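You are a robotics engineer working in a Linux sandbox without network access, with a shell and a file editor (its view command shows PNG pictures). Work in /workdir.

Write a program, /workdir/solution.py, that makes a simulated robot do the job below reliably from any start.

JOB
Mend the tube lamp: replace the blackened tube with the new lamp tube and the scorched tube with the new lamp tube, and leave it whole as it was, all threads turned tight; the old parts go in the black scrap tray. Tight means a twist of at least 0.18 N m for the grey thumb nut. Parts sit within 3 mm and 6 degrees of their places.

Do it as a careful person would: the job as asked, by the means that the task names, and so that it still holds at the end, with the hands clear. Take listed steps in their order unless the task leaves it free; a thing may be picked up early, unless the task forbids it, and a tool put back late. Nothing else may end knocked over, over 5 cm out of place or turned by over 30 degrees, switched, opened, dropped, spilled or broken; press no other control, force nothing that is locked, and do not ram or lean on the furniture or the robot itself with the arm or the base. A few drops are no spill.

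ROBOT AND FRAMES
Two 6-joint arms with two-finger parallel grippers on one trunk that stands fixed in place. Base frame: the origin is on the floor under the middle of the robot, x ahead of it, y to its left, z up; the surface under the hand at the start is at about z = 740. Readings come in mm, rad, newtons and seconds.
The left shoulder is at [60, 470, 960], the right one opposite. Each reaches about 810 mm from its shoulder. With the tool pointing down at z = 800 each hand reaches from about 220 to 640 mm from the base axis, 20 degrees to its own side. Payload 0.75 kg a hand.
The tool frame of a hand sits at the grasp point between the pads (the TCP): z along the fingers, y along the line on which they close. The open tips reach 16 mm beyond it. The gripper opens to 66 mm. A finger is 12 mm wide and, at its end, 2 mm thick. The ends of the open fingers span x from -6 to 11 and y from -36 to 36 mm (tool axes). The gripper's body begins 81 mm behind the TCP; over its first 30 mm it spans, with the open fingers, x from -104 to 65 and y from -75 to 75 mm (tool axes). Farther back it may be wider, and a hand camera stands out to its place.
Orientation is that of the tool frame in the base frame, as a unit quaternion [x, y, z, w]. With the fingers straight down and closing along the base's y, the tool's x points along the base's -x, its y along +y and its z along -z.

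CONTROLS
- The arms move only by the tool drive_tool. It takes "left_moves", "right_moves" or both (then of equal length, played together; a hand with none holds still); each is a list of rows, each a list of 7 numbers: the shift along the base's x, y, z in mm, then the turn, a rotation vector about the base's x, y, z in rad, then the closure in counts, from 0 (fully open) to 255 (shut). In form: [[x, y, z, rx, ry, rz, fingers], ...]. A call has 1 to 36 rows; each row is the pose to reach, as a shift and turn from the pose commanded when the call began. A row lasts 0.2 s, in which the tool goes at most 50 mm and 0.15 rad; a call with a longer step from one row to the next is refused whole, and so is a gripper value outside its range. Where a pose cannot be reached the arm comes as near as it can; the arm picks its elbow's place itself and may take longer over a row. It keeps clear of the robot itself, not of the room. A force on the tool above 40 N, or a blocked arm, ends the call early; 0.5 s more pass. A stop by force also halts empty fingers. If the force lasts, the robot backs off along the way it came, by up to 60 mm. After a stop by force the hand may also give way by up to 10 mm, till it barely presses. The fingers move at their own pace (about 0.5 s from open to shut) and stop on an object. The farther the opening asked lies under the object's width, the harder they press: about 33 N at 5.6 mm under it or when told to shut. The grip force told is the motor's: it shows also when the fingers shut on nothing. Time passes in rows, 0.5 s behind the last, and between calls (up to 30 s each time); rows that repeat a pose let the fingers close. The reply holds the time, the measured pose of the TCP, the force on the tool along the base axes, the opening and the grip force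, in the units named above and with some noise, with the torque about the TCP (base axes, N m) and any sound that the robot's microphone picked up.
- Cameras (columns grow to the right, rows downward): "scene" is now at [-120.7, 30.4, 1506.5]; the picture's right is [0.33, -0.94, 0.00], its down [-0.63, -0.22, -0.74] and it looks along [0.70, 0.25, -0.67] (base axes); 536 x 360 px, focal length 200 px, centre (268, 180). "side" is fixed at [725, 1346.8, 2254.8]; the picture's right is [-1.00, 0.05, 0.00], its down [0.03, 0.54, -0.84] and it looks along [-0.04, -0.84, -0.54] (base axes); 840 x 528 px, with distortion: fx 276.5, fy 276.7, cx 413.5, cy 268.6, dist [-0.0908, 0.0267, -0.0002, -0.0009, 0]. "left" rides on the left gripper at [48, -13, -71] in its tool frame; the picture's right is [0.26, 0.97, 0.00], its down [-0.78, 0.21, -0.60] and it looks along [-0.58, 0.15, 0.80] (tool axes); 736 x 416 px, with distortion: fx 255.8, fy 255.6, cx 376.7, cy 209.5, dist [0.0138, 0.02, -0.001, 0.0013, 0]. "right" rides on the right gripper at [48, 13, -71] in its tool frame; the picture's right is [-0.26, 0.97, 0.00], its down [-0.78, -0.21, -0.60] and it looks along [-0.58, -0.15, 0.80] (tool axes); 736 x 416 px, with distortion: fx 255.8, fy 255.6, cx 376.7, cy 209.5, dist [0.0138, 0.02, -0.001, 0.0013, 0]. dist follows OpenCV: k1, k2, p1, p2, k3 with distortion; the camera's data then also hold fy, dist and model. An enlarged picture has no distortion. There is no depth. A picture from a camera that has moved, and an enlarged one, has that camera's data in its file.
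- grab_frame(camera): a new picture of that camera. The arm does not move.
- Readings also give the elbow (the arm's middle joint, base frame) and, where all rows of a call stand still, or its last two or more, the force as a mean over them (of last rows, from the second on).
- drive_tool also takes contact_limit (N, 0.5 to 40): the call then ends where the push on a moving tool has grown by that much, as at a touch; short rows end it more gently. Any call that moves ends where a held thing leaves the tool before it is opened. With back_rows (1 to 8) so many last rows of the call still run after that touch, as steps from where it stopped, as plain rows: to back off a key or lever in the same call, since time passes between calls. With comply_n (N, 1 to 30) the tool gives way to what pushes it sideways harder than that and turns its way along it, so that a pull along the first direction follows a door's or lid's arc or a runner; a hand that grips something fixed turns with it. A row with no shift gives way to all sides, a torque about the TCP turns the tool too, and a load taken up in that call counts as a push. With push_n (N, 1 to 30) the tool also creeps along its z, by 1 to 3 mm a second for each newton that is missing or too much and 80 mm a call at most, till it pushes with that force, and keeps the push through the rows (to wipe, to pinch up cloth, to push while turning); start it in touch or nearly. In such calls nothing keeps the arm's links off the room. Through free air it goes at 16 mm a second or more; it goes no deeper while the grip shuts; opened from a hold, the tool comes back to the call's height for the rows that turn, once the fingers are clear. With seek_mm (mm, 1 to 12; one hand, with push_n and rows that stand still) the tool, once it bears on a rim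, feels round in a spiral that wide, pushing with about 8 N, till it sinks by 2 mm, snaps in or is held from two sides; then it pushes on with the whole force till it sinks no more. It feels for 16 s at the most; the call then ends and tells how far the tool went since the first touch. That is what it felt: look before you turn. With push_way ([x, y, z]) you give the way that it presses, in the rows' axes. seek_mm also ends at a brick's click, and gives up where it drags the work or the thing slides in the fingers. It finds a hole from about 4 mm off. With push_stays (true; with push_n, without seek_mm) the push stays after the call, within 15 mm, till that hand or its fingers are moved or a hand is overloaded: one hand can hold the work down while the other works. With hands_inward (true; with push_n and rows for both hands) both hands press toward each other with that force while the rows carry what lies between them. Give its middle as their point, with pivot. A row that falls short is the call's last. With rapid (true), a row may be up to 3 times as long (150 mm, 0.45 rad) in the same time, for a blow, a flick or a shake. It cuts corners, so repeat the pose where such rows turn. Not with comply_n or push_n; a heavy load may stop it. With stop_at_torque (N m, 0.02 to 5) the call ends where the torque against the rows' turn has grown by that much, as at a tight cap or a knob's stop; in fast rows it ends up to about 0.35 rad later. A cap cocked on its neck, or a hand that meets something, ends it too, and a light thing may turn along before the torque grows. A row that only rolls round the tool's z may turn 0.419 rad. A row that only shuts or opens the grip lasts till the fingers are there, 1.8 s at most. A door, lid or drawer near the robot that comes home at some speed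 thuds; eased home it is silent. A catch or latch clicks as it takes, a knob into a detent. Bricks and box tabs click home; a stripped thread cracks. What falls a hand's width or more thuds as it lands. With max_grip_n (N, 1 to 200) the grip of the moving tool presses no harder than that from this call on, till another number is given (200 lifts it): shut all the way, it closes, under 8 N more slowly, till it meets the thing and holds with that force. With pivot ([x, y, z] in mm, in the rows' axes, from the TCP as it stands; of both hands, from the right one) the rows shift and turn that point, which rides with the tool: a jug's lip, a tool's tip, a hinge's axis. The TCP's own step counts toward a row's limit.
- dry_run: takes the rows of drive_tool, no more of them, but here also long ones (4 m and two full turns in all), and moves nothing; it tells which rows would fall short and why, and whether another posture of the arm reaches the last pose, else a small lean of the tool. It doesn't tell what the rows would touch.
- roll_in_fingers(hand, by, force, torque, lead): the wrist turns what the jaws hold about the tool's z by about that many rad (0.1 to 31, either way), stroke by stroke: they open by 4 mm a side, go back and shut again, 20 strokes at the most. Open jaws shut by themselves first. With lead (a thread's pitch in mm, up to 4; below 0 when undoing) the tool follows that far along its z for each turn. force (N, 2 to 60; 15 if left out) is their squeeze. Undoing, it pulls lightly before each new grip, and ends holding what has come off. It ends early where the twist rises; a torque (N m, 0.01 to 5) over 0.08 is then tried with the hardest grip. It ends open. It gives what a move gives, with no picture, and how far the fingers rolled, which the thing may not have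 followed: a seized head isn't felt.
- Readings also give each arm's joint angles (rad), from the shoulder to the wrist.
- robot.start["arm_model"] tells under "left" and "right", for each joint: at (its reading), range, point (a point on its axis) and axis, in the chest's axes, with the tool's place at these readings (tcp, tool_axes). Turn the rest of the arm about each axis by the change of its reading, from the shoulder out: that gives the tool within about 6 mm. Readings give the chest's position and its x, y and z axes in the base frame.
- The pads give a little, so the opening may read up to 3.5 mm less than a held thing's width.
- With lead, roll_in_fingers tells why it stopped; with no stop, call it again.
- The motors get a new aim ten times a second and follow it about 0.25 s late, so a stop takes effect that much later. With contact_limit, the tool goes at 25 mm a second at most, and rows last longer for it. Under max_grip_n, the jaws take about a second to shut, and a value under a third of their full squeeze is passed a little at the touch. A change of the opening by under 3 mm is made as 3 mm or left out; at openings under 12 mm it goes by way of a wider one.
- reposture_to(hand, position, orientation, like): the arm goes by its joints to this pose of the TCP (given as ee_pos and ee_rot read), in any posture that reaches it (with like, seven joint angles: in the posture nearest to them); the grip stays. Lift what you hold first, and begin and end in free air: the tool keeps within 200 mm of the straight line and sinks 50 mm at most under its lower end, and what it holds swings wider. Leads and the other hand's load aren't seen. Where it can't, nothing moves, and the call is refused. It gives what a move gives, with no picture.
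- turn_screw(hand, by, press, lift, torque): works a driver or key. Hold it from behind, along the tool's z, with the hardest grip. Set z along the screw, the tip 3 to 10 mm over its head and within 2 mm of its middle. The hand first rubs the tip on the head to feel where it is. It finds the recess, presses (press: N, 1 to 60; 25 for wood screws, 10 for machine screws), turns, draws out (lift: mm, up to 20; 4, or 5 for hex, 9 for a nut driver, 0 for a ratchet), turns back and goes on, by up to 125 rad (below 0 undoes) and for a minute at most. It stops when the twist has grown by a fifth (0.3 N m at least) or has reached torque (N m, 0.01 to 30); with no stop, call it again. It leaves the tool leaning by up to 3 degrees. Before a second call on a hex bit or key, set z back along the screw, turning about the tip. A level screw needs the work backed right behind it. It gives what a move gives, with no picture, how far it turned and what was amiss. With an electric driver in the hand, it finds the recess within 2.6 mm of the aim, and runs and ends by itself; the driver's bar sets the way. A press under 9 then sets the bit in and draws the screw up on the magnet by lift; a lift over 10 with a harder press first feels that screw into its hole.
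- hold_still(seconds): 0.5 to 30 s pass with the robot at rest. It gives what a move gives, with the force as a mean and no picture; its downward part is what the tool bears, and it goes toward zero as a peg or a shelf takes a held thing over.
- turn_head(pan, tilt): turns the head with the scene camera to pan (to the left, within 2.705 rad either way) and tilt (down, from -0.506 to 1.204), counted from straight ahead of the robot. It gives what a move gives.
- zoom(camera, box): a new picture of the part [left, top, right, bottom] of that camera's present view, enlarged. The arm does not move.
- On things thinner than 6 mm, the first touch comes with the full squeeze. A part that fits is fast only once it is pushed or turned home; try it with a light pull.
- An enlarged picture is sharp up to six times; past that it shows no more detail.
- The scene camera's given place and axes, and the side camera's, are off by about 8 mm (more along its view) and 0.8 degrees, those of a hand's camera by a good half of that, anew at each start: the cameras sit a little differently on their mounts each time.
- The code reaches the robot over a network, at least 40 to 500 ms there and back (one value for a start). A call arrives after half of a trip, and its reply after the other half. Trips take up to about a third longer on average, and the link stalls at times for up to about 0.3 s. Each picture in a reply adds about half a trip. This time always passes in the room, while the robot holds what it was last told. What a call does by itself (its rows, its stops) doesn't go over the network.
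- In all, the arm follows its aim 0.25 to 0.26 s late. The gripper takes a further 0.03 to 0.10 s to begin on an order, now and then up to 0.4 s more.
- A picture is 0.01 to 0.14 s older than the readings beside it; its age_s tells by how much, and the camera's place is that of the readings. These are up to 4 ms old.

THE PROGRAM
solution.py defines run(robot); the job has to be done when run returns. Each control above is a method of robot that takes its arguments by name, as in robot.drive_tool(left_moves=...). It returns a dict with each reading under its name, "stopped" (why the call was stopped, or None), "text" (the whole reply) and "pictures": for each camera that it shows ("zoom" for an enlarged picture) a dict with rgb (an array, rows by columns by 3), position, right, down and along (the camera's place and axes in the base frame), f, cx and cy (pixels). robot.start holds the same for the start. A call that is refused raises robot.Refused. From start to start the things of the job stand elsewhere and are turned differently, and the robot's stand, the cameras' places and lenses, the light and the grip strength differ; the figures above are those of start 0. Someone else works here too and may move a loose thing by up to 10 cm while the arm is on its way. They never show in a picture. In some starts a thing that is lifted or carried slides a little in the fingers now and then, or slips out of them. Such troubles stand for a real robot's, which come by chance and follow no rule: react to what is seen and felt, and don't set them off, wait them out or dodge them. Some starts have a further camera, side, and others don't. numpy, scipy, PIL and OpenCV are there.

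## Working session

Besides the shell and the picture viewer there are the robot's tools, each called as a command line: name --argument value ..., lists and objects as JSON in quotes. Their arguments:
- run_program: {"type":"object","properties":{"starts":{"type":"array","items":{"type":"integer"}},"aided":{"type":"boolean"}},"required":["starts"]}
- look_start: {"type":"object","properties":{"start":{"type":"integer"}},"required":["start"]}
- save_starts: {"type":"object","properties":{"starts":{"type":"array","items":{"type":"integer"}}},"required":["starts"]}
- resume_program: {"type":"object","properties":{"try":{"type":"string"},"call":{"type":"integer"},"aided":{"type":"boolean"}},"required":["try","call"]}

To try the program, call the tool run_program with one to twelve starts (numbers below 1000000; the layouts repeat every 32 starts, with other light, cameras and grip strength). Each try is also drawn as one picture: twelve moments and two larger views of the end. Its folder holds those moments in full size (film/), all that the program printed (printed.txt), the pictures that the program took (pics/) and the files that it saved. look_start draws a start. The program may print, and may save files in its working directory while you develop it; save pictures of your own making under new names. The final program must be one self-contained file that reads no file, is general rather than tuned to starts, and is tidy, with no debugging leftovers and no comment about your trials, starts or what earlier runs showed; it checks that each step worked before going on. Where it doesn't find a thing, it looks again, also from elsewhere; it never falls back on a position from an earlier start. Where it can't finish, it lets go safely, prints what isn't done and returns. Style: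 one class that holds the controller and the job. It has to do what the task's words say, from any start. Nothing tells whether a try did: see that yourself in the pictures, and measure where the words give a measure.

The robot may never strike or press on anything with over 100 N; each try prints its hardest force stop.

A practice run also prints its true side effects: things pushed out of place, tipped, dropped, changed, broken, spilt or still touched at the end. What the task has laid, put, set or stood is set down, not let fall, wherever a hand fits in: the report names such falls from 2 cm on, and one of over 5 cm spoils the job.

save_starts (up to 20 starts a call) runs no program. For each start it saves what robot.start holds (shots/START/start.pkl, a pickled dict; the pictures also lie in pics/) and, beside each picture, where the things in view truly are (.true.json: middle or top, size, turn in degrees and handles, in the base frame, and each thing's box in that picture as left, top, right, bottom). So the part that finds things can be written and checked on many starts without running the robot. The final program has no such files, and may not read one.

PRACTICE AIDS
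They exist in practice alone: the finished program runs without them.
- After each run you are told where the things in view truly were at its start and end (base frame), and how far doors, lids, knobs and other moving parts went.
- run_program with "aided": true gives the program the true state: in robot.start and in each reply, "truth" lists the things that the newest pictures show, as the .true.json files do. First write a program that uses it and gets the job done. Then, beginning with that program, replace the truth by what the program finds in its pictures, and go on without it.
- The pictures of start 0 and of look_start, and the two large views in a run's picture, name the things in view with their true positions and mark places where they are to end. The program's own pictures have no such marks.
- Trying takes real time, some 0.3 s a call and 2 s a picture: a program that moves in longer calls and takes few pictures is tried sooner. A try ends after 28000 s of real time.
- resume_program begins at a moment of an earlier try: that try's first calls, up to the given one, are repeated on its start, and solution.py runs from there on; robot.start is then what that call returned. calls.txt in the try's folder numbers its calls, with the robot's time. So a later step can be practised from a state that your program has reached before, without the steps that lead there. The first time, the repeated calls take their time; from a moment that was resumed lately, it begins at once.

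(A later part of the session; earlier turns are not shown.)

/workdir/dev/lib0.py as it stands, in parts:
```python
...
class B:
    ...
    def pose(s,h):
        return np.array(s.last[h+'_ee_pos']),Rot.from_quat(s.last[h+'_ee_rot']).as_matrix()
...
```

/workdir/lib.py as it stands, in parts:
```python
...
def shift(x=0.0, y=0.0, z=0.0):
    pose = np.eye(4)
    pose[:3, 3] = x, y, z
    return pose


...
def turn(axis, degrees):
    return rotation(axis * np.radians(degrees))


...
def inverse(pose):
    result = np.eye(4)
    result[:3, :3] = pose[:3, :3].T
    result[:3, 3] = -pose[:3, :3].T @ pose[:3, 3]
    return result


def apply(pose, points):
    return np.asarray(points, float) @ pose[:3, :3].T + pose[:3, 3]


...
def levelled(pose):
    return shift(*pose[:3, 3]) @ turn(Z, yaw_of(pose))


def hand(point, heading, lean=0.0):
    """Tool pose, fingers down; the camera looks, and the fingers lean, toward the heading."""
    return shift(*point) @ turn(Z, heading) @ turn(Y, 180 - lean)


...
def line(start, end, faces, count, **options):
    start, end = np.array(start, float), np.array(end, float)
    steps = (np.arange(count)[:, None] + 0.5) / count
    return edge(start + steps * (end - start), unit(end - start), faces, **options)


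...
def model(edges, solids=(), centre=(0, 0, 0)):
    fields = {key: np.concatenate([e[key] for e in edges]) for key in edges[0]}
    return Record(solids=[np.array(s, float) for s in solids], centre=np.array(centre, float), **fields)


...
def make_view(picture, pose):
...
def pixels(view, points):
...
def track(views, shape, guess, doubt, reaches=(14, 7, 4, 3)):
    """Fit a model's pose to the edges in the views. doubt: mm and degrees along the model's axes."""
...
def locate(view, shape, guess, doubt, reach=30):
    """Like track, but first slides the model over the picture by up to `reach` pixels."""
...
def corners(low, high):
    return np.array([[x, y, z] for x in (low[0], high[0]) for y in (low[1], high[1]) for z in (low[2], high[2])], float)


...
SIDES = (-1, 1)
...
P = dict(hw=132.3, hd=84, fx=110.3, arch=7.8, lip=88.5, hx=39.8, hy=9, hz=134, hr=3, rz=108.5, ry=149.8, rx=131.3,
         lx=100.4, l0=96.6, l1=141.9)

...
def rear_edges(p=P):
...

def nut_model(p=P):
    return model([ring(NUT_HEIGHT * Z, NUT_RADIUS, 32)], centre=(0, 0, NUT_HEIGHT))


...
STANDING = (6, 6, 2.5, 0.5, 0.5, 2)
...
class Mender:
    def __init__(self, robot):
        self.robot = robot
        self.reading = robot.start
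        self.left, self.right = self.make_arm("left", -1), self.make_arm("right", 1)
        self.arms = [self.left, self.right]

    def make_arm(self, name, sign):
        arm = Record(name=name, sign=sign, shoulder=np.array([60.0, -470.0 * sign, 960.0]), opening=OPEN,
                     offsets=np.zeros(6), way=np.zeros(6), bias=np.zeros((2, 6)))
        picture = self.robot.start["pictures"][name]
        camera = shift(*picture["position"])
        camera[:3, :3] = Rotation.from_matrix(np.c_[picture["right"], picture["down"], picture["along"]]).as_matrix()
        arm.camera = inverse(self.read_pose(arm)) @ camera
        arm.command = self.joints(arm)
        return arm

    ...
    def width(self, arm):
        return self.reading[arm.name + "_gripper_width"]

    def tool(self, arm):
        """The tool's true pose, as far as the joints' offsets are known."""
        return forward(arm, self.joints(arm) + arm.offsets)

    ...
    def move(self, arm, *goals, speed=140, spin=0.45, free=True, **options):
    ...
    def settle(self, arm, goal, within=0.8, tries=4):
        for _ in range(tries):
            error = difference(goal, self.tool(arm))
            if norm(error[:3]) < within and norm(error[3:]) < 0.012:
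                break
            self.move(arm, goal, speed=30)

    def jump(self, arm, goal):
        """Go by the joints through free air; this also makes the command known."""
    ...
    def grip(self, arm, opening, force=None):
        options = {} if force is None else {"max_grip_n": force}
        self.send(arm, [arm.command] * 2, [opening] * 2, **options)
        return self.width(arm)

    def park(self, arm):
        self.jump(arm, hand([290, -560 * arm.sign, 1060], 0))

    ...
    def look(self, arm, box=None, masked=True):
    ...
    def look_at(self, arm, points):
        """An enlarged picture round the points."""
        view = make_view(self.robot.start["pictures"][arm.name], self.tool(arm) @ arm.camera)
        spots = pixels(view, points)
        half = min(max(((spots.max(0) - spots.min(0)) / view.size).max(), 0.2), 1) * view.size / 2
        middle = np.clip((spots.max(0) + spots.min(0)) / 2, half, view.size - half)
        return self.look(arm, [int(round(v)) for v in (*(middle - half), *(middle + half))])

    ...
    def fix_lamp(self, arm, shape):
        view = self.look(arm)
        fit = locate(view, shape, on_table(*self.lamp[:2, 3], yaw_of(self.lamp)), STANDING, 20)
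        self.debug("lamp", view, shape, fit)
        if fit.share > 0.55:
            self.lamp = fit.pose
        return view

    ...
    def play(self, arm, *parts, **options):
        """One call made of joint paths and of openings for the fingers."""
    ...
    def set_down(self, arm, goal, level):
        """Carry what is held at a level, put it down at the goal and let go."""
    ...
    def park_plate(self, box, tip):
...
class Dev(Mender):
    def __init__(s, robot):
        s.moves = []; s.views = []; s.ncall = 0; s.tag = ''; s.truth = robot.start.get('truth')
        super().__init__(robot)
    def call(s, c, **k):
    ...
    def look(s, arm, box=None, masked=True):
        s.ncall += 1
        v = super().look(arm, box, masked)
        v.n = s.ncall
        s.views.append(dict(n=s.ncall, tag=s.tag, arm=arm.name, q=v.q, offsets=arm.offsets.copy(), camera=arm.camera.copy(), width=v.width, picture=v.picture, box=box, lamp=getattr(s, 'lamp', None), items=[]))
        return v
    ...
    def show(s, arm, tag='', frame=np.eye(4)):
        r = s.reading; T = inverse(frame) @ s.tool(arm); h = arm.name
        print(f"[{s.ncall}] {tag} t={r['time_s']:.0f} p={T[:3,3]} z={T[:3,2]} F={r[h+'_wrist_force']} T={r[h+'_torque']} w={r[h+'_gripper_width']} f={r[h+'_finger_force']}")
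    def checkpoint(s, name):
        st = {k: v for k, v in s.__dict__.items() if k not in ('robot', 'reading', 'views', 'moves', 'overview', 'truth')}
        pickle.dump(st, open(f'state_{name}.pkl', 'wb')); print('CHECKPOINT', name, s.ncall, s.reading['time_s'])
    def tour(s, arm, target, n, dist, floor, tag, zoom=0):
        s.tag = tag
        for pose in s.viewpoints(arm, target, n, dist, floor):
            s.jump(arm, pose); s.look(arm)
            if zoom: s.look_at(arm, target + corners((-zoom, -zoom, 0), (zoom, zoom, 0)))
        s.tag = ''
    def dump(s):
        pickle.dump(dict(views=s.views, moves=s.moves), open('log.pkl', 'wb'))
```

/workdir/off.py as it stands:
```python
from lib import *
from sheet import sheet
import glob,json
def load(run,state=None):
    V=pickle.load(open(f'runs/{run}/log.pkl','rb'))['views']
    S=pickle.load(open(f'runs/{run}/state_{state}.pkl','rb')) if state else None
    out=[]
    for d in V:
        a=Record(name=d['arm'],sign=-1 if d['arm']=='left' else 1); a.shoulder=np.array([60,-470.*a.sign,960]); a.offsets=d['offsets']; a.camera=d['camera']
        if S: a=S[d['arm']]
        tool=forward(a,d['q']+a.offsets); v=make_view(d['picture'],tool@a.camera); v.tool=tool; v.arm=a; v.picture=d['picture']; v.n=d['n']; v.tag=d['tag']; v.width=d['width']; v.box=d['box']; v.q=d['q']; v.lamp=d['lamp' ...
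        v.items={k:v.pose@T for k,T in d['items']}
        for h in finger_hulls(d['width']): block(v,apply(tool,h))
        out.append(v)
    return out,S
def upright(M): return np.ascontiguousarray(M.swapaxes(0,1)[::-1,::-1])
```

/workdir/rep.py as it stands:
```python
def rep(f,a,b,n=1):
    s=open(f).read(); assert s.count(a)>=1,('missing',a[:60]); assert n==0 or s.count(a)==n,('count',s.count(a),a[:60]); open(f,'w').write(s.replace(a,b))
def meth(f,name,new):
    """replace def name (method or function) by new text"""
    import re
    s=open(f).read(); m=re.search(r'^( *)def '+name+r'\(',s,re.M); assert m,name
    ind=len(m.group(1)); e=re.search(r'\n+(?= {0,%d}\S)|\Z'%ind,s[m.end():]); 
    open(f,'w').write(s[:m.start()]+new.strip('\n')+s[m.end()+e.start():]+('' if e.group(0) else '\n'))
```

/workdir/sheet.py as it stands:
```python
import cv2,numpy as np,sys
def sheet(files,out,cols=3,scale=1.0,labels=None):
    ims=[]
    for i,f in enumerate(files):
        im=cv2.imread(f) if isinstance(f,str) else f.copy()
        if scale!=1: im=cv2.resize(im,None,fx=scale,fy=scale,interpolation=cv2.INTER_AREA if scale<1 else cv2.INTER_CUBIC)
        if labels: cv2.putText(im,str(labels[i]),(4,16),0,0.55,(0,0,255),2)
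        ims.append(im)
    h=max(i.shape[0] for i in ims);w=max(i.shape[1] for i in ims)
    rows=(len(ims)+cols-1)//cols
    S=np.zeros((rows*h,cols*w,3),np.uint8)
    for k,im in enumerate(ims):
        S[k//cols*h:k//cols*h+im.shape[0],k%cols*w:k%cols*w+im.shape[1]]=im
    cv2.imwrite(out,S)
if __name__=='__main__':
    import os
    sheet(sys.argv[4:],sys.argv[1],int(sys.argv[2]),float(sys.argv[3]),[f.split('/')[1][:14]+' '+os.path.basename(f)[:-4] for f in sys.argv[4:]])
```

View /workdir/v/a.png

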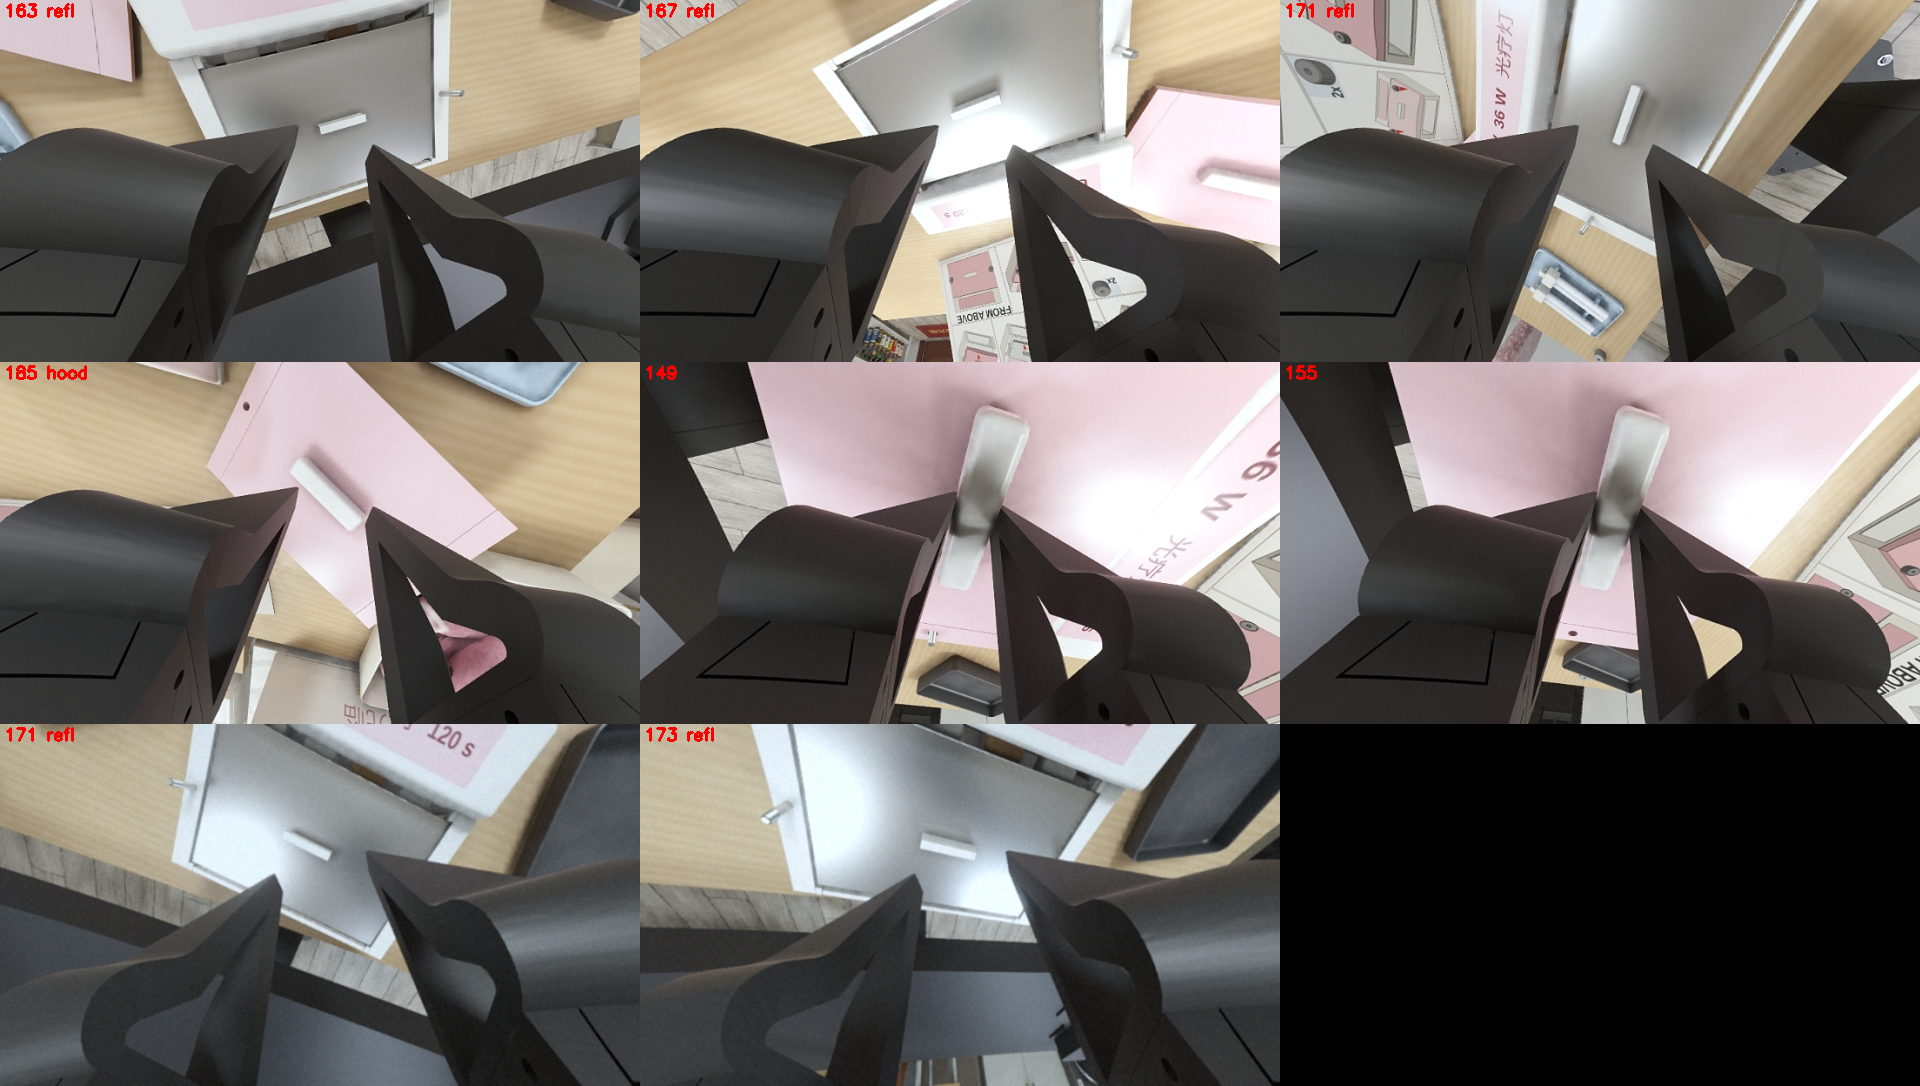

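```bash
cd /workdir && cat >> off.py <<'E'
def plan(view,frame,z,lo,hi,px=3,grid=10,axes=(0,1,2)):
    """view laid on plane axes[2]=z of frame, with grid labels"""
    a,b=np.meshgrid(np.arange(lo[0],hi[0],1/px),np.arange(hi[1],lo[1],-1/px)); Pn=np.zeros(a.shape+(3,)); Pn[...,axes[0]]=a;Pn[...,axes[1]]=b;Pn[...,axes[2]]=z
    im=cv2.remap(view.picture['rgb'][...,::-1].copy(),pixels(view,apply(frame,Pn)).astype(np.float32),None,cv2.INTER_CUBIC)
    for x in range(int(np.ceil(lo[0]/grid))*grid,int(hi[0]),grid):
        for y in range(int(np.ceil(lo[1]/grid))*grid,int(hi[1]),grid):
            p=(int(round((x-lo[0])*px)),int(round((hi[1]-y)*px))); big=x%(5*grid)==0 and y%(5*grid)==0
            cv2.circle(im,p,2 if big else 0,(255,0,0) if big else (0,0,255),-1)
            if big: cv2.putText(im,f'{x},{y}',(p[0]+3,p[1]-3),0,.38,(255,0,0),1)
    return im
E
cat > /tmp/c.py <<'E'
from off import *
V,S=load('016_start3','end'); ims=[]
rear=model(*rear_edges(),(0,110,108))
for v in [v for v in V if v.tag=='refl'][::2][:4]+[v for v in V if v.tag=='refl'][7:10:2]:
    f=track([v],rear,S['lamp'],(2,2,1,.3,.3,.3)); print(v.n,f.share,f.support)
    ims.append(plan(v,f.pose,88,(-150,-100),(150,110),2.1))
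sheet(ims,'v/a.png',3)
E
./py /tmp/c.py; ls runs/016_start3 | tail -8; ls runs/016_start3/pics | tail -3; tail -3 runs/016_start3/calls.txt
```

```text
160 1.0 19.0
164 0.888653062766668 79.80938540810146
168 0.7592592592592593 41.0
173 1.0 23.0
175 1.0 90.9753118083865
179 0.8536585365853658 35.0
log.pkl
pics
printed.txt
solution.py
state_end.pkl
state_hood.pkl
state_nuts.pkl
state_survey.pkl
224_left.png
226_left.json
226_left.png
187 395.3 s reposture_to
188 395.4 s grab_frame
189 398.8 s reposture_to
```

View /workdir/v/a.png

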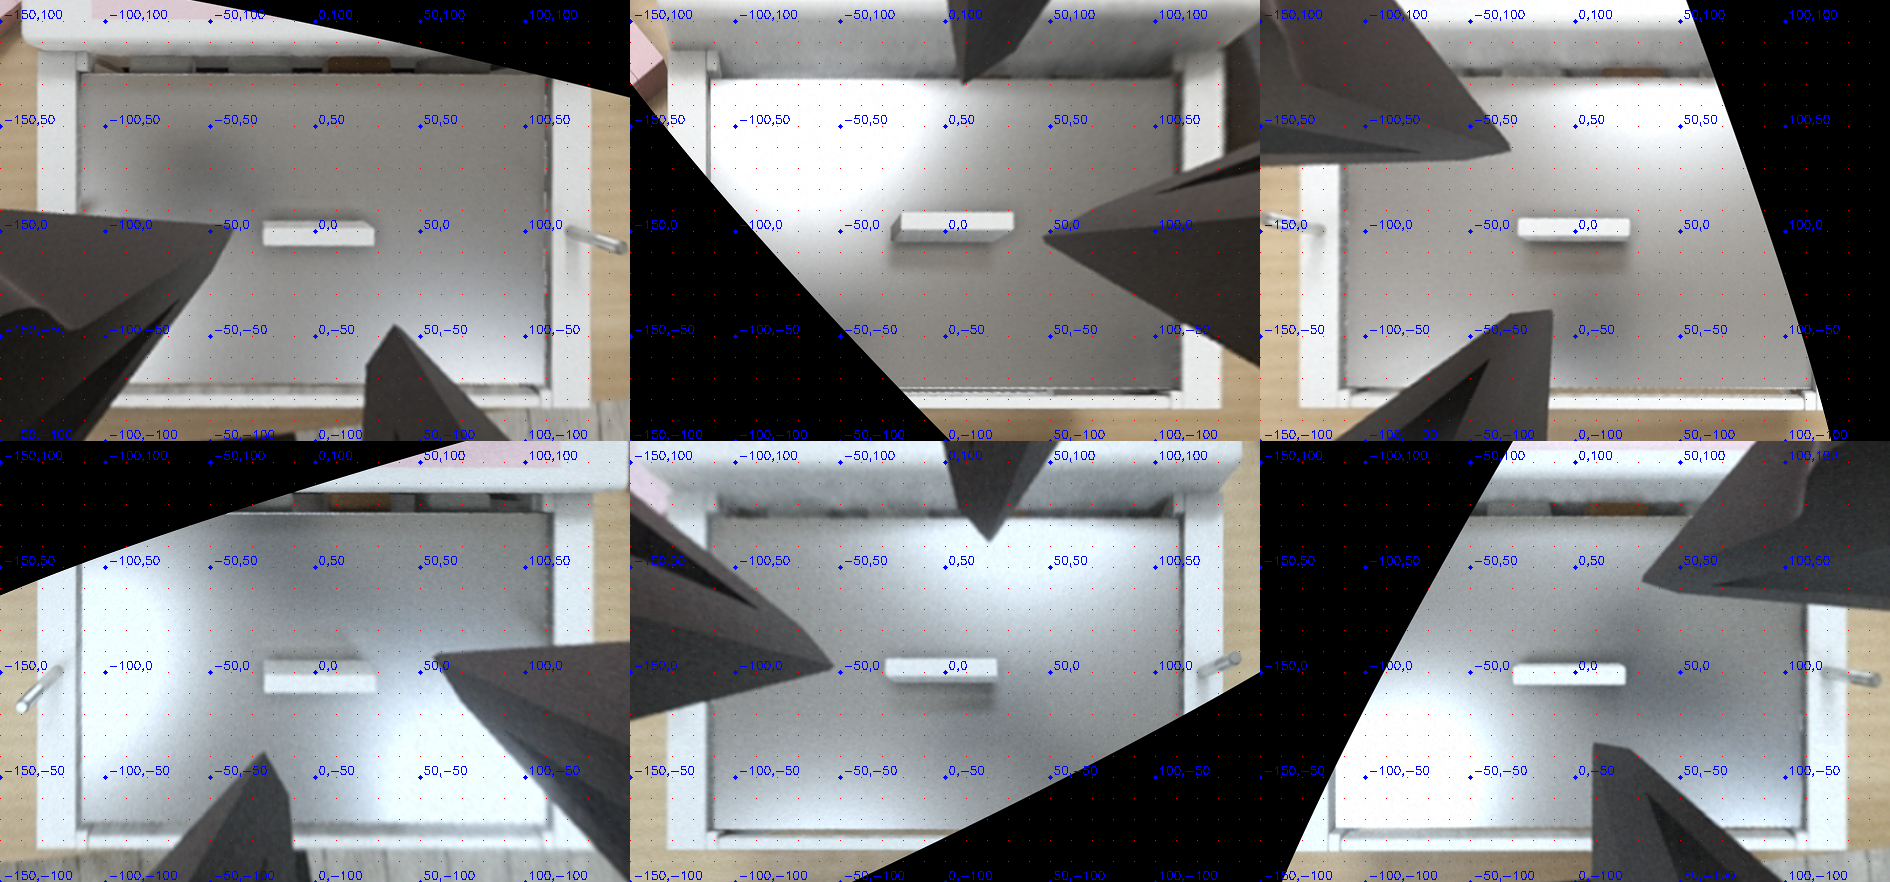

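```bash
cd /workdir && cat > mk.sh <<'E'
#!/bin/bash
# usage: mk.sh dev/xN.py [state.pkl] -> solution.py with dev tail
cat src/[a-y]_*.py dev/devlib.py > lib.py; cp lib.py solution.py
if [ -n "$2" ]; then python3 -c "
import base64,zlib,sys; print('STATE=%r'%base64.b64encode(zlib.compress(open('$2','rb').read())))" >> solution.py; fi
cat $1 >> solution.py; python3 -m py_compile solution.py
E
./py - <<'E'
from rep import *
rep('dev/devlib.py','    def dump(s):','''    def restore(s):
        import base64, zlib
        s.__dict__.update(pickle.loads(zlib.decompress(base64.b64decode(STATE)))); s.overview = []
    def true(s, *names):
        for t in s.truth or []:
            if t['name'] in names and 'centre' in t: print('  TRUE', t['name'], apply(inverse(s.lamp), t['centre']), t.get('size'), t.get('yaw'), t.get('tilt'), t.get('foot_top_z'))
    def dump(s):''')
rep('dev/devlib.py','''        s.moves = []; s.views''','''        s.truth = None
        if hasattr(robot, 'grab_frame'):
            class Tap:
                start = robot.start
                Refused = robot.Refused
                def __getattr__(t, name):
                    def f(**k):
                        r = getattr(robot, name)(**k)
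                        if r.get('truth'): s.truth = r['truth']
                        return r
                    return f
            robot_ = Tap()
        else: robot_ = robot
        s.moves = []; s.views''')
rep('dev/devlib.py','super().__init__(robot)','super().__init__(robot_)')
rep('src/d_ctl.py','''        picture = self.robot.start["pictures"][name]
''','''        picture = self.robot.start["pictures"].get(name) or self.robot.grab_frame(camera=name)["pictures"][name]
        arm.picture = picture
''')
rep('src/d_ctl.py','make_view(self.robot.start["pictures"][arm.name], ','make_view(arm.picture, ')
rep('src/c_models.py','def nut_model(','''def frame_edges(p=P):
    g = Record(**p)
    edges = [line([-g.wo, -g.wf, g.wz], [g.wo, -g.wf, g.wz], [Z, -Y], 40)]
    solids = []
    for s in SIDES:
        edges += [line([s * g.wo, -g.wf, g.wz], [s * g.wo, 84, g.wz], [Z, s * X], 30),
                  line([s * g.wi, -75, g.wz], [s * g.wi, 80, g.wz], [Z, -s * X], 30)]
        solids.append(np.sort([[s * g.wi, -g.wf, 0], [s * g.wo, 84, g.wz]], 0))
    return edges, solids


def open_lamp(p=P):
    (frame, frame_solids), (rear, rear_solids) = frame_edges(p), rear_edges(p)
    return model(frame + rear, frame_solids + rear_solids, (0, 0, 95))


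def nut_model(''')
rep('src/c_models.py','l1=141.9)','l1=141.9, wo=132, wi=113, wf=84, wz=88)')
E
cat > dev/x3.py <<'E'
def run(robot):
    m = Dev(robot); m.restore()
    try:
        box = (-112, -76, 57), (112, 76, 100)
        plan = m.park_plate(box, 89); arm = plan.arm; shape = open_lamp()
        m.move(arm, m.lamp @ plan.grip @ shift(z=-90))
        m.fix_lamp(arm, shape); m.true('lamp reflector', 'lamp tube')
        m.play(arm, 36.0, shift(z=4) @ m.lamp @ plan.grip)
        m.fix_lamp(arm, shape)
        m.settle(arm, m.lamp @ plan.grip, 1.0)
        m.grip(arm, 0, 200); m.show(arm, 'gripped', m.lamp); m.look(arm)
        for z in (10, 35, 70):
            m.move(arm, m.lamp @ shift(z=z) @ plan.grip, speed=30, free=False); m.show(arm, f'up {z}', m.lamp); m.look(arm)
        if plan.worth > -1e8:
            m.set_down(arm, plan.place @ plan.grip, 930); m.taken.append((plan.place, box)); m.reflector = plan
            m.move(arm, shift(z=130) @ m.tool(arm)); m.grip(arm, 66)
        m.park(arm); m.checkpoint('refl')
        for a in m.arms:
            if m.width(a) < 20: continue
            m.grip(a, 66); m.tour(a, apply(m.lamp, [0, 30, 66]), 6, (150, 230), 900, 'open', 90); m.park(a)
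            m.true('lamp tube', 'blackened tube', 'scorched tube')
        print({t['name'] for t in m.truth})
        if plan.worth > -1e8:
            m.tour(arm, apply(plan.place, [0, 0, 85]), 4, (170, 260), 880, 'refl'); m.park(arm)
        m.checkpoint('end')
    finally: m.dump()
E
./mk.sh dev/x3.py runs/016_start3/state_end.pkl
```

```text
(no output)
```

resume_program --try "runs/016_start3" --call 189 --aided true

```text
start 3: the program crashed; ended at 399 s after 2 calls; force stops 0; side effects: none; picture: runs/017_start3/film.png
truly, at the start (base frame, mm): tube lamp middle [409.0, -81.0, 799.0], turned -96.0 degrees; lamp hood middle [376.0, -77.0, 851.0], turned -96.0 degrees; lamp tube middle [342.0, 474.0, 762.0], turned -80.0 degrees; lamp tube middle [353.0, 417.0, 762.0], turned -80.0 degrees; grey thumb nut middle [388.0, 44.0, 855.0], turned -96.0 degrees; grey thumb nut middle [364.0, -199.0, 855.0], turned -96.0 degrees; black scrap tray top [473.0, -378.0, 744.0], turned -75.0 degrees; black scrap tray middle [473.0, -378.0, 755.0], turned -75.0 degrees
truly, at the end (base frame, mm): tube lamp middle [406.0, -79.0, 799.0], turned -96.0 degrees; lamp reflector middle [373.0, -76.0, 819.0], turned -96.0 degrees; lamp hood middle [522.0, 220.0, 763.0], turned -56.0 degrees; lamp tube middle [342.0, 474.0, 762.0], turned -80.0 degrees; lamp tube middle [353.0, 417.0, 762.0], turned -80.0 degrees; lamp tube middle [387.0, -152.0, 806.0], turned -96.0 degrees; grey thumb nut middle [615.0, 469.0, 747.0], turned -73.0 degrees; grey thumb nut middle [590.0, -488.0, 747.0], turned -162.0 degrees; black scrap tray top [473.0, -378.0, 744.0], turned -75.0 degrees; blue tube tray middle [351.0, 446.0, 752.0], turned -80.0 degrees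; black scrap tray middle [473.0, -378.0, 755.0], turned -75.0 degrees
truly, parts that move: pink mailer left inner wall turns from 90 (shut) to 0 (open) degrees: 0 at the start, 0 to 0 on the way, 0 at the end; pink mailer front wall turns from 90 (shut) to 0 (open) degrees: 0 at the start, 0 to 0 on the way, 0 at the end
Traceback (most recent call last):
  File "solution.py", line 1031, in run
    plan = m.park_plate(box, 89); arm = plan.arm; shape = open_lamp()
  File "solution.py", line 934, in park_plate
    plans.append(Record(arm=arm, grip=grip, place=poses[worth.argmax()], worth=worth.max(), lean=lean))
                                                        ~~~~~~~~~~~~^^
ValueError: attempt to get argmax of an empty sequence
```

```bash
cd /workdir && cat > dev/x3.py <<'E'
def run(robot):
    m = Dev(robot); m.restore()
    try:
        arm = m.left; shape = open_lamp(); grip = shift(z=-30) @ m.hood.grip
        m.move(arm, m.lamp @ grip @ shift(z=-90))
        m.fix_lamp(arm, shape); m.true('lamp reflector', 'lamp tube')
        m.play(arm, 36.0, shift(z=4) @ m.lamp @ grip)
        m.fix_lamp(arm, shape)
        m.settle(arm, m.lamp @ grip, 1.0)
        m.grip(arm, 0, 200); m.show(arm, 'gripped', m.lamp); m.look(arm)
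        for z in (10, 35, 70):
            m.move(arm, m.lamp @ shift(z=z) @ grip, speed=30, free=False); m.show(arm, f'up {z}', m.lamp); m.look(arm)
        up = m.hood.place @ shift(z=170) @ grip
        m.move(arm, up)
        m.tag = 'side'
        m.jump(m.right, hand([330, -90, 950], 55, 35)); m.look(m.right); m.look_at(m.right, apply(m.hood.place @ shift(z=170), corners((-120, -80, 20), (120, 80, 100)))); m.true('lamp reflector')
        m.move(arm, m.hood.place @ shift(z=62) @ grip)
        m.look_at(m.right, apply(m.hood.place, corners((-130, -80, 90), (130, 80, 160))))
        m.move(arm, m.hood.place @ shift(z=47) @ grip, speed=15, free=False); m.show(arm, 'on hood', m.hood.place @ grip @ turn(Y, 180 - 20))
        m.look_at(m.right, apply(m.hood.place, corners((-130, -80, 90), (130, 80, 160))))
        m.play(arm, shift(z=0.5) @ m.tool(arm), 30.0); m.move(arm, shift(z=100) @ m.tool(arm)); m.grip(arm, 66)
        m.look_at(m.right, apply(m.hood.place, corners((-130, -80, 90), (130, 80, 160)))); m.true('lamp reflector')
        m.park(m.right); m.park(arm); m.checkpoint('refl')
        for a in m.arms:
            m.grip(a, 66); m.tour(a, apply(m.lamp, [0, 30, 66]), 6, (150, 230), 900, 'open', 90); m.park(a)
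            m.true('lamp tube', 'blackened tube', 'scorched tube')
        print({t['name'] for t in m.truth})
        m.tour(arm, apply(m.hood.place, [0, 0, 135]), 4, (170, 260), 880, 'refl'); m.park(arm)
        m.checkpoint('end')
    finally: m.dump()
E
./mk.sh dev/x3.py runs/016_start3/state_end.pkl
```

```text
(no output)
```

resume_program --try "runs/016_start3" --call 189 --aided true

```text
start 3: the program crashed; ended at 431 s after 21 calls; force stops 0; side effects: lamp reflector is still touched; picture: runs/018_start3/film.png
truly, at the start (base frame, mm): tube lamp middle [409.0, -81.0, 799.0], turned -96.0 degrees; lamp hood middle [376.0, -77.0, 851.0], turned -96.0 degrees; lamp tube middle [342.0, 474.0, 762.0], turned -80.0 degrees; lamp tube middle [353.0, 417.0, 762.0], turned -80.0 degrees; grey thumb nut middle [388.0, 44.0, 855.0], turned -96.0 degrees; grey thumb nut middle [364.0, -199.0, 855.0], turned -96.0 degrees; black scrap tray top [473.0, -378.0, 744.0], turned -75.0 degrees; black scrap tray middle [473.0, -378.0, 755.0], turned -75.0 degrees
truly, at the end (base frame, mm): tube lamp middle [406.0, -79.0, 799.0], turned -96.0 degrees; lamp reflector middle [522.0, 221.0, 900.0], turned -56.0 degrees; lamp hood middle [522.0, 220.0, 763.0], turned -56.0 degrees; lamp tube middle [342.0, 474.0, 762.0], turned -80.0 degrees; lamp tube middle [397.0, -53.0, 806.0], turned -96.0 degrees; lamp tube middle [353.0, 417.0, 762.0], turned -80.0 degrees; lamp tube middle [387.0, -152.0, 806.0], turned -96.0 degrees; blackened tube middle [402.0, -3.0, 806.0], turned -96.0 degrees; scorched tube middle [392.0, -103.0, 806.0], turned -96.0 degrees; black scrap tray top [473.0, -378.0, 744.0], turned -75.0 degrees; tube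 lamp leaflet middle [776.0, 164.0, 873.0], turned -83.0 degrees; blue tube tray middle [351.0, 446.0, 752.0], turned -80.0 degrees; black scrap tray middle [473.0, -378.0, 755.0], turned -75.0 degrees; pink staff t-shirt middle [793.0, 548.0, 789.0], its own corners (two of the hem, then the upper outer ends) [[917.0, 555.0, 753.0], [782.0, 551.0, 745.0], [893.0, 624.0, 745.0], [869.0, 487.0, 745.0]], the middle of its top edge [656.0, 576.0, 746.0], 12% lying open
  [191] lamp share 0.92 sup 83 at [372.69 -77.93 740.81] [ 0.13 -0.28] -96.1
  TRUE lamp reflector [-1.57  0.29 78.2 ] [225.0, 150.0, 42.0] -96.0 0 [798.0, 840.0]
  TRUE lamp tube [-545.42  -89.18   24.09] [32.0, 20.0, 153.0] -80.0 90 [752.0, 772.0]
  TRUE lamp tube [-27.06  21.67  65.28] [32.0, 20.0, 153.0] -96.0 90 [796.0, 816.0]
  TRUE lamp tube [-489.92  -72.18   23.78] [32.0, 20.0, 153.0] -80.0 90 [752.0, 772.0]
  TRUE lamp tube [72.44 22.26 64.79] [32.0, 20.0, 153.0] -96.0 90 [796.0, 816.0]
  [193] lamp share 0.97 sup 37 at [372.42 -77.27 740.37] [ 0.19 -0.1 ] -95.9
[198] gripped t=418 p=[ -6.1   -0.38 102.73] z=[ 0.34 -0.   -0.94] F=[-5.0, 7.2, 0.4] T=[-0.03, -0.14, -0.01] w=7.2 f=33.1
[200] up 10 t=420 p=[ -6.29  -0.61 112.72] z=[ 0.34 -0.01 -0.94] F=[-0.5, -1.8, -4.9] T=[-0.2, -0.08, 0.03] w=7.2 f=32.5
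[202] up 35 t=422 p=[ -6.4    0.31 138.54] z=[ 0.34  0.   -0.94] F=[-0.5, -1.1, -3.8] T=[-0.22, -0.06, 0.06] w=7.2 f=32.9
[204] up 70 t=424 p=[ -6.19   0.62 173.6 ] z=[ 0.34  0.   -0.94] F=[0.6, -0.3, -5.0] T=[-0.18, -0.11, 0.05] w=7.2 f=32.8
Traceback (most recent call last):
  File "solution.py", line 1042, in run
    m.jump(m.right, hand([330, -90, 950], 55, 35)); m.look(m.right); m.look_at(m.right, apply(m.hood.place @ shift(z=170), corners((-120, -80, 20), (120, 80, 100)))); m.true('lamp reflector')
                                                                     ~~~~~~~~~^^^^^^^^^^^^^^^^^^^^^^^^^^^^^^^^^^^^^^^^^^^^^^^^^^^^^^^^^^^^^^^^^^^^^^^^^^^^^^^^^^^^^^^
  File "solution.py", line 673, in look_at
    view = make_view(arm.picture, self.tool(arm) @ arm.camera)
                     ^^^^^^^^^^^
AttributeError: 'types.SimpleNamespace' object has no attribute 'picture'
```

```bash
cd /workdir && ./py - <<'E'
from rep import *
rep('dev/devlib.py','''        s.__dict__.update(pickle.loads(zlib.decompress(base64.b64decode(STATE)))); s.overview = []''','''        old = s.arms
        s.__dict__.update(pickle.loads(zlib.decompress(base64.b64decode(STATE)))); s.overview = []
        for a, o in zip(s.arms, old): s.fresh(a, o)
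    def fresh(s, a, o):
        for k, v in vars(o).items():
            if not hasattr(a, k): setattr(a, k, v)''')
rep('src/d_ctl.py','arm.picture = picture','arm.picture = {**picture, "rgb": np.zeros_like(picture["rgb"])}')
E
./mk.sh dev/x3.py runs/016_start3/state_end.pkl
```

```text
(no output)
```

resume_program --try "runs/016_start3" --call 189 --aided true

```text
start 3: the program ran to its end; ended at 502 s after 81 calls; force stops 0; side effects: none; picture: runs/019_start3/film.png
truly, at the start (base frame, mm): tube lamp middle [409.0, -81.0, 799.0], turned -96.0 degrees; lamp hood middle [376.0, -77.0, 851.0], turned -96.0 degrees; lamp tube middle [342.0, 474.0, 762.0], turned -80.0 degrees; lamp tube middle [353.0, 417.0, 762.0], turned -80.0 degrees; grey thumb nut middle [388.0, 44.0, 855.0], turned -96.0 degrees; grey thumb nut middle [364.0, -199.0, 855.0], turned -96.0 degrees; black scrap tray top [473.0, -378.0, 744.0], turned -75.0 degrees; black scrap tray middle [473.0, -378.0, 755.0], turned -75.0 degrees
truly, at the end (base frame, mm): tube lamp middle [408.0, -80.0, 799.0], turned -96.0 degrees; lamp reflector middle [520.0, 215.0, 784.0], turned -57.0 degrees; lamp hood middle [522.0, 220.0, 763.0], turned -56.0 degrees; lamp tube middle [342.0, 474.0, 762.0], turned -80.0 degrees; lamp tube middle [399.0, -54.0, 806.0], turned -96.0 degrees; lamp tube middle [353.0, 417.0, 762.0], turned -80.0 degrees; lamp tube middle [389.0, -153.0, 806.0], turned -96.0 degrees; grey thumb nut middle [615.0, 469.0, 747.0], turned -73.0 degrees; grey thumb nut middle [590.0, -488.0, 747.0], turned -162.0 degrees; blackened tube middle [404.0, -4.0, 806.0], turned -96.0 degrees; scorched tube middle [394.0, -103.0, 806.0], turned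 -96.0 degrees; black scrap tray top [473.0, -378.0, 744.0], turned -75.0 degrees; blue tube tray middle [351.0, 446.0, 752.0], turned -80.0 degrees; black scrap tray middle [473.0, -378.0, 755.0], turned -75.0 degrees
truly, parts that move: pink mailer front wall turns from 90 (shut) to 0 (open) degrees: 0 at the start, 0 to 0 on the way, 0 at the end
] -96.2
  TRUE lamp reflector [-1.71  0.47 78.13] [225.0, 150.0, 42.0] -96.0 0 [798.0, 840.0]
  TRUE lamp tube [-545.42  -90.01   24.26] [32.0, 20.0, 153.0] -80.0 90 [752.0, 772.0]
  TRUE lamp tube [-27.24  21.81  65.23] [32.0, 20.0, 153.0] -96.0 90 [796.0, 816.0]
  TRUE lamp tube [-489.94  -72.9    23.92] [32.0, 20.0, 153.0] -80.0 90 [752.0, 772.0]
  TRUE lamp tube [72.26 22.59 64.69] [32.0, 20.0, 153.0] -96.0 90 [796.0, 816.0]
  [193] lamp share 0.95 sup 36 at [376.17 -74.46 737.87] [0.37 0.05] -96.3
[198] gripped t=418 p=[ -3.41  -0.74 104.85] z=[ 0.35  0.   -0.94] F=[-7.1, 9.0, 1.6] T=[0.09, 0.04, 0.02] w=7.2 f=33.0
[200] up 10 t=420 p=[ -5.51   0.21 113.54] z=[ 0.35  0.01 -0.94] F=[3.0, -5.2, -4.5] T=[-0.18, -0.11, 0.07] w=7.2 f=32.7
[202] up 35 t=422 p=[ -7.41   1.07 136.11] z=[ 0.34  0.   -0.94] F=[0.6, -1.4, -4.7] T=[-0.2, -0.07, 0.05] w=7.2 f=33.0
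[204] up 70 t=425 p=[ -5.95   0.61 171.92] z=[ 0.34  0.   -0.94] F=[2.9, -4.1, -4.9] T=[-0.19, -0.07, 0.03] w=7.2 f=32.8
  TRUE lamp reflector [-308.89  114.76  161.15] [225.0, 150.0, 42.0] -55.0 1 [877.0, 922.0]
[212] on hood t=436 p=[-1.01 -1.15 51.39] z=[-0.35 -0.   -0.94] F=[-1.0, 1.8, 8.1] T=[-0.12, 0.57, -0.2] w=7.7 f=33.8
  TRUE lamp reflector [-303.5   111.58   45.17] [225.0, 150.0, 42.0] -57.0 5 [757.0, 811.0]
CHECKPOINT refl 219 446.9
  TRUE lamp tube [-541.44  -93.84   24.31] [32.0, 20.0, 153.0] -80.0 90 [752.0, 772.0]
  TRUE lamp tube [-22.89  20.89  67.98] [32.0, 20.0, 153.0] -96.0 90 [796.0, 816.0]
  TRUE lamp tube [-485.99  -76.67   24.24] [32.0, 20.0, 153.0] -80.0 90 [752.0, 772.0]
  TRUE lamp tube [76.61 21.79 68.05] [32.0, 20.0, 153.0] -96.0 90 [796.0, 816.0]
  TRUE blackened tube [-73.13  20.39  67.94] [32.0, 20.0, 153.0] -96.0 90 [796.0, 816.0]
  TRUE scorched tube [26.37 21.28 68.02] [32.0, 20.0, 153.0] -96.0 90 [796.0, 816.0]
  TRUE lamp tube [-541.44  -93.84   24.31] [32.0, 20.0, 153.0] -80.0 90 [752.0, 772.0]
  TRUE lamp tube [-22.89  20.89  67.98] [32.0, 20.0, 153.0] -96.0 90 [796.0, 816.0]
  TRUE lamp tube [-485.99  -76.67   24.24] [32.0, 20.0, 153.0] -80.0 90 [752.0, 772.0]
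  TRUE lamp tube [76.61 21.79 68.05] [32.0, 20.0, 153.0] -96.0 90 [796.0, 816.0]
  TRUE blackened tube [-73.13  20.39  67.94] [32.0, 20.0, 153.0] -96.0 90 [796.0, 816.0]
  TRUE scorched tube [26.37 21.28 68.02] [32.0, 20.0, 153.0] -96.0 90 [796.0, 816.0]
{'blackened tube', 'lamp tube', 'blue tube tray', 'lamp hood', 'tube lamp', 'lamp reflector', 'black scrap tray', 'scorched tube'}
CHECKPOINT end 268 501.7
```

```bash
cd /workdir
tail -1 runs/019_start3/calls.txt; cat > /tmp/c.py <<'E'
from off import *
V,S=load('019_start3')
L=[v for v in V if v.tag=='side'][1:]+[v for v in V if v.tag=='open' and v.box][0:12:3]+[v for v in V if v.tag=='refl'][:1]
sheet([v.picture['rgb'][...,::-1] for v in L],'v/a.png',3,.87,[f'{v.n} {v.tag}' for v in L])
E
./py /tmp/c.py
```

```text
270 501.7 s reposture_to
```

View /workdir/v/a.png

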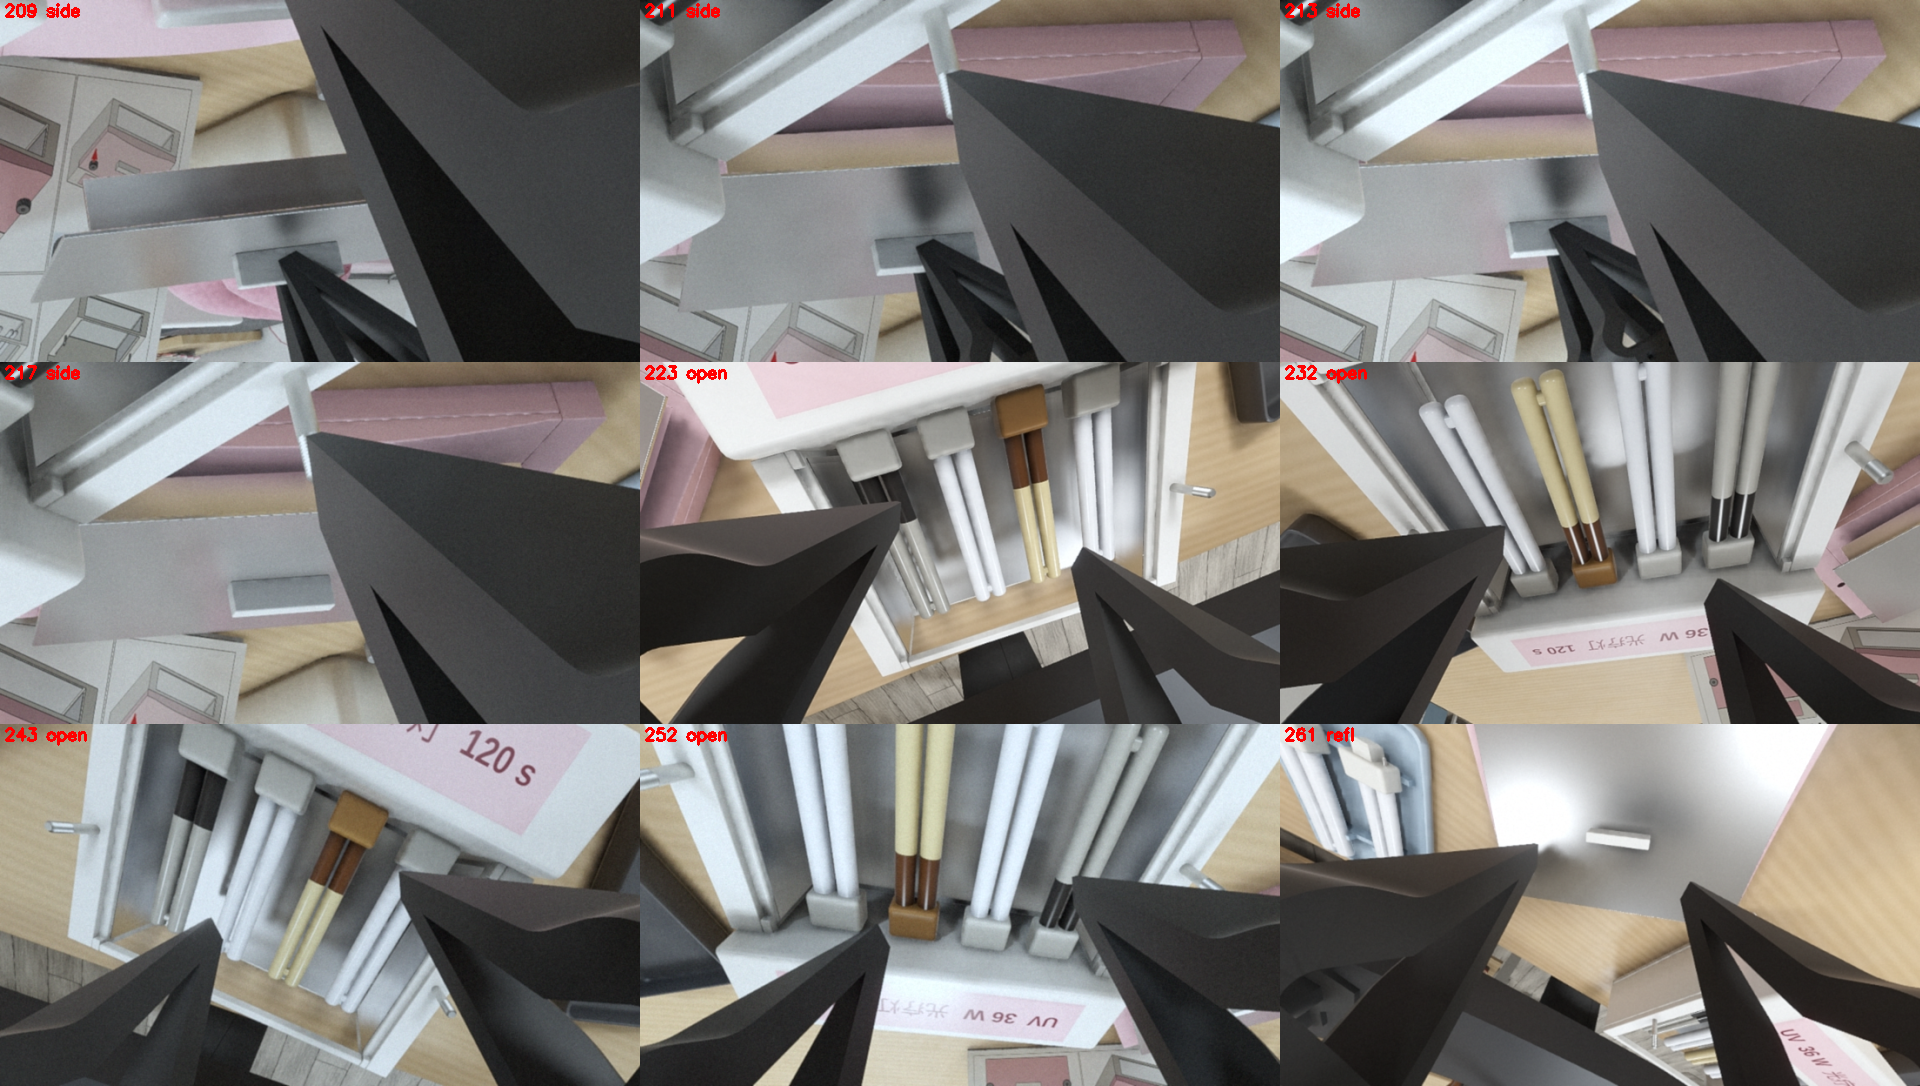

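```bash
cd /workdir && cat > /tmp/c.py <<'E'
from off import *
V,S=load('019_start3','end'); ims=[]
sh=open_lamp(); L=[v for v in V if v.tag=='open']
for v,z in zip(L[::2],L[1::2]):
    f=locate(v,sh,levelled(S['lamp']),STANDING,15); z.T=f.pose; print(v.n,round(f.share,2),round(f.support),apply(inverse(f.pose),v.pose[:3,3]).round())
Z_=L[1::2]; k=int(np.argmin([abs(apply(inverse(z.T),z.pose[:3,3])[1]-20)+abs(apply(inverse(z.T),z.pose[:3,3])[0])*.5 for z in Z_]))
a=plan(Z_[k],Z_[k].T,66,(-135,-90),(135,100),3.4); b=plan(Z_[k],Z_[k].T,76,(-135,-90),(135,100),3.4)
print(Z_[k].n); sheet([a,b],'v/a.png',2)
E
./py /tmp/c.py
```

```text
222 0.97 127 [-36.  67. 264.]
225 1.0 148 [-143.   19.  238.]
228 0.96 138 [-72. -47. 215.]
231 0.98 159 [-14. -96. 247.]
234 0.92 157 [-29.  -0. 282.]
237 0.97 139 [  7.  32. 284.]
242 0.99 142 [ 23.  57. 267.]
245 0.95 124 [-31. 102. 231.]
248 0.91 160 [-20. -39. 273.]
251 0.94 137 [  5. -45. 240.]
254 0.96 128 [-42. 114. 255.]
257 1.0 144 [ 31.  78. 253.]
238
```

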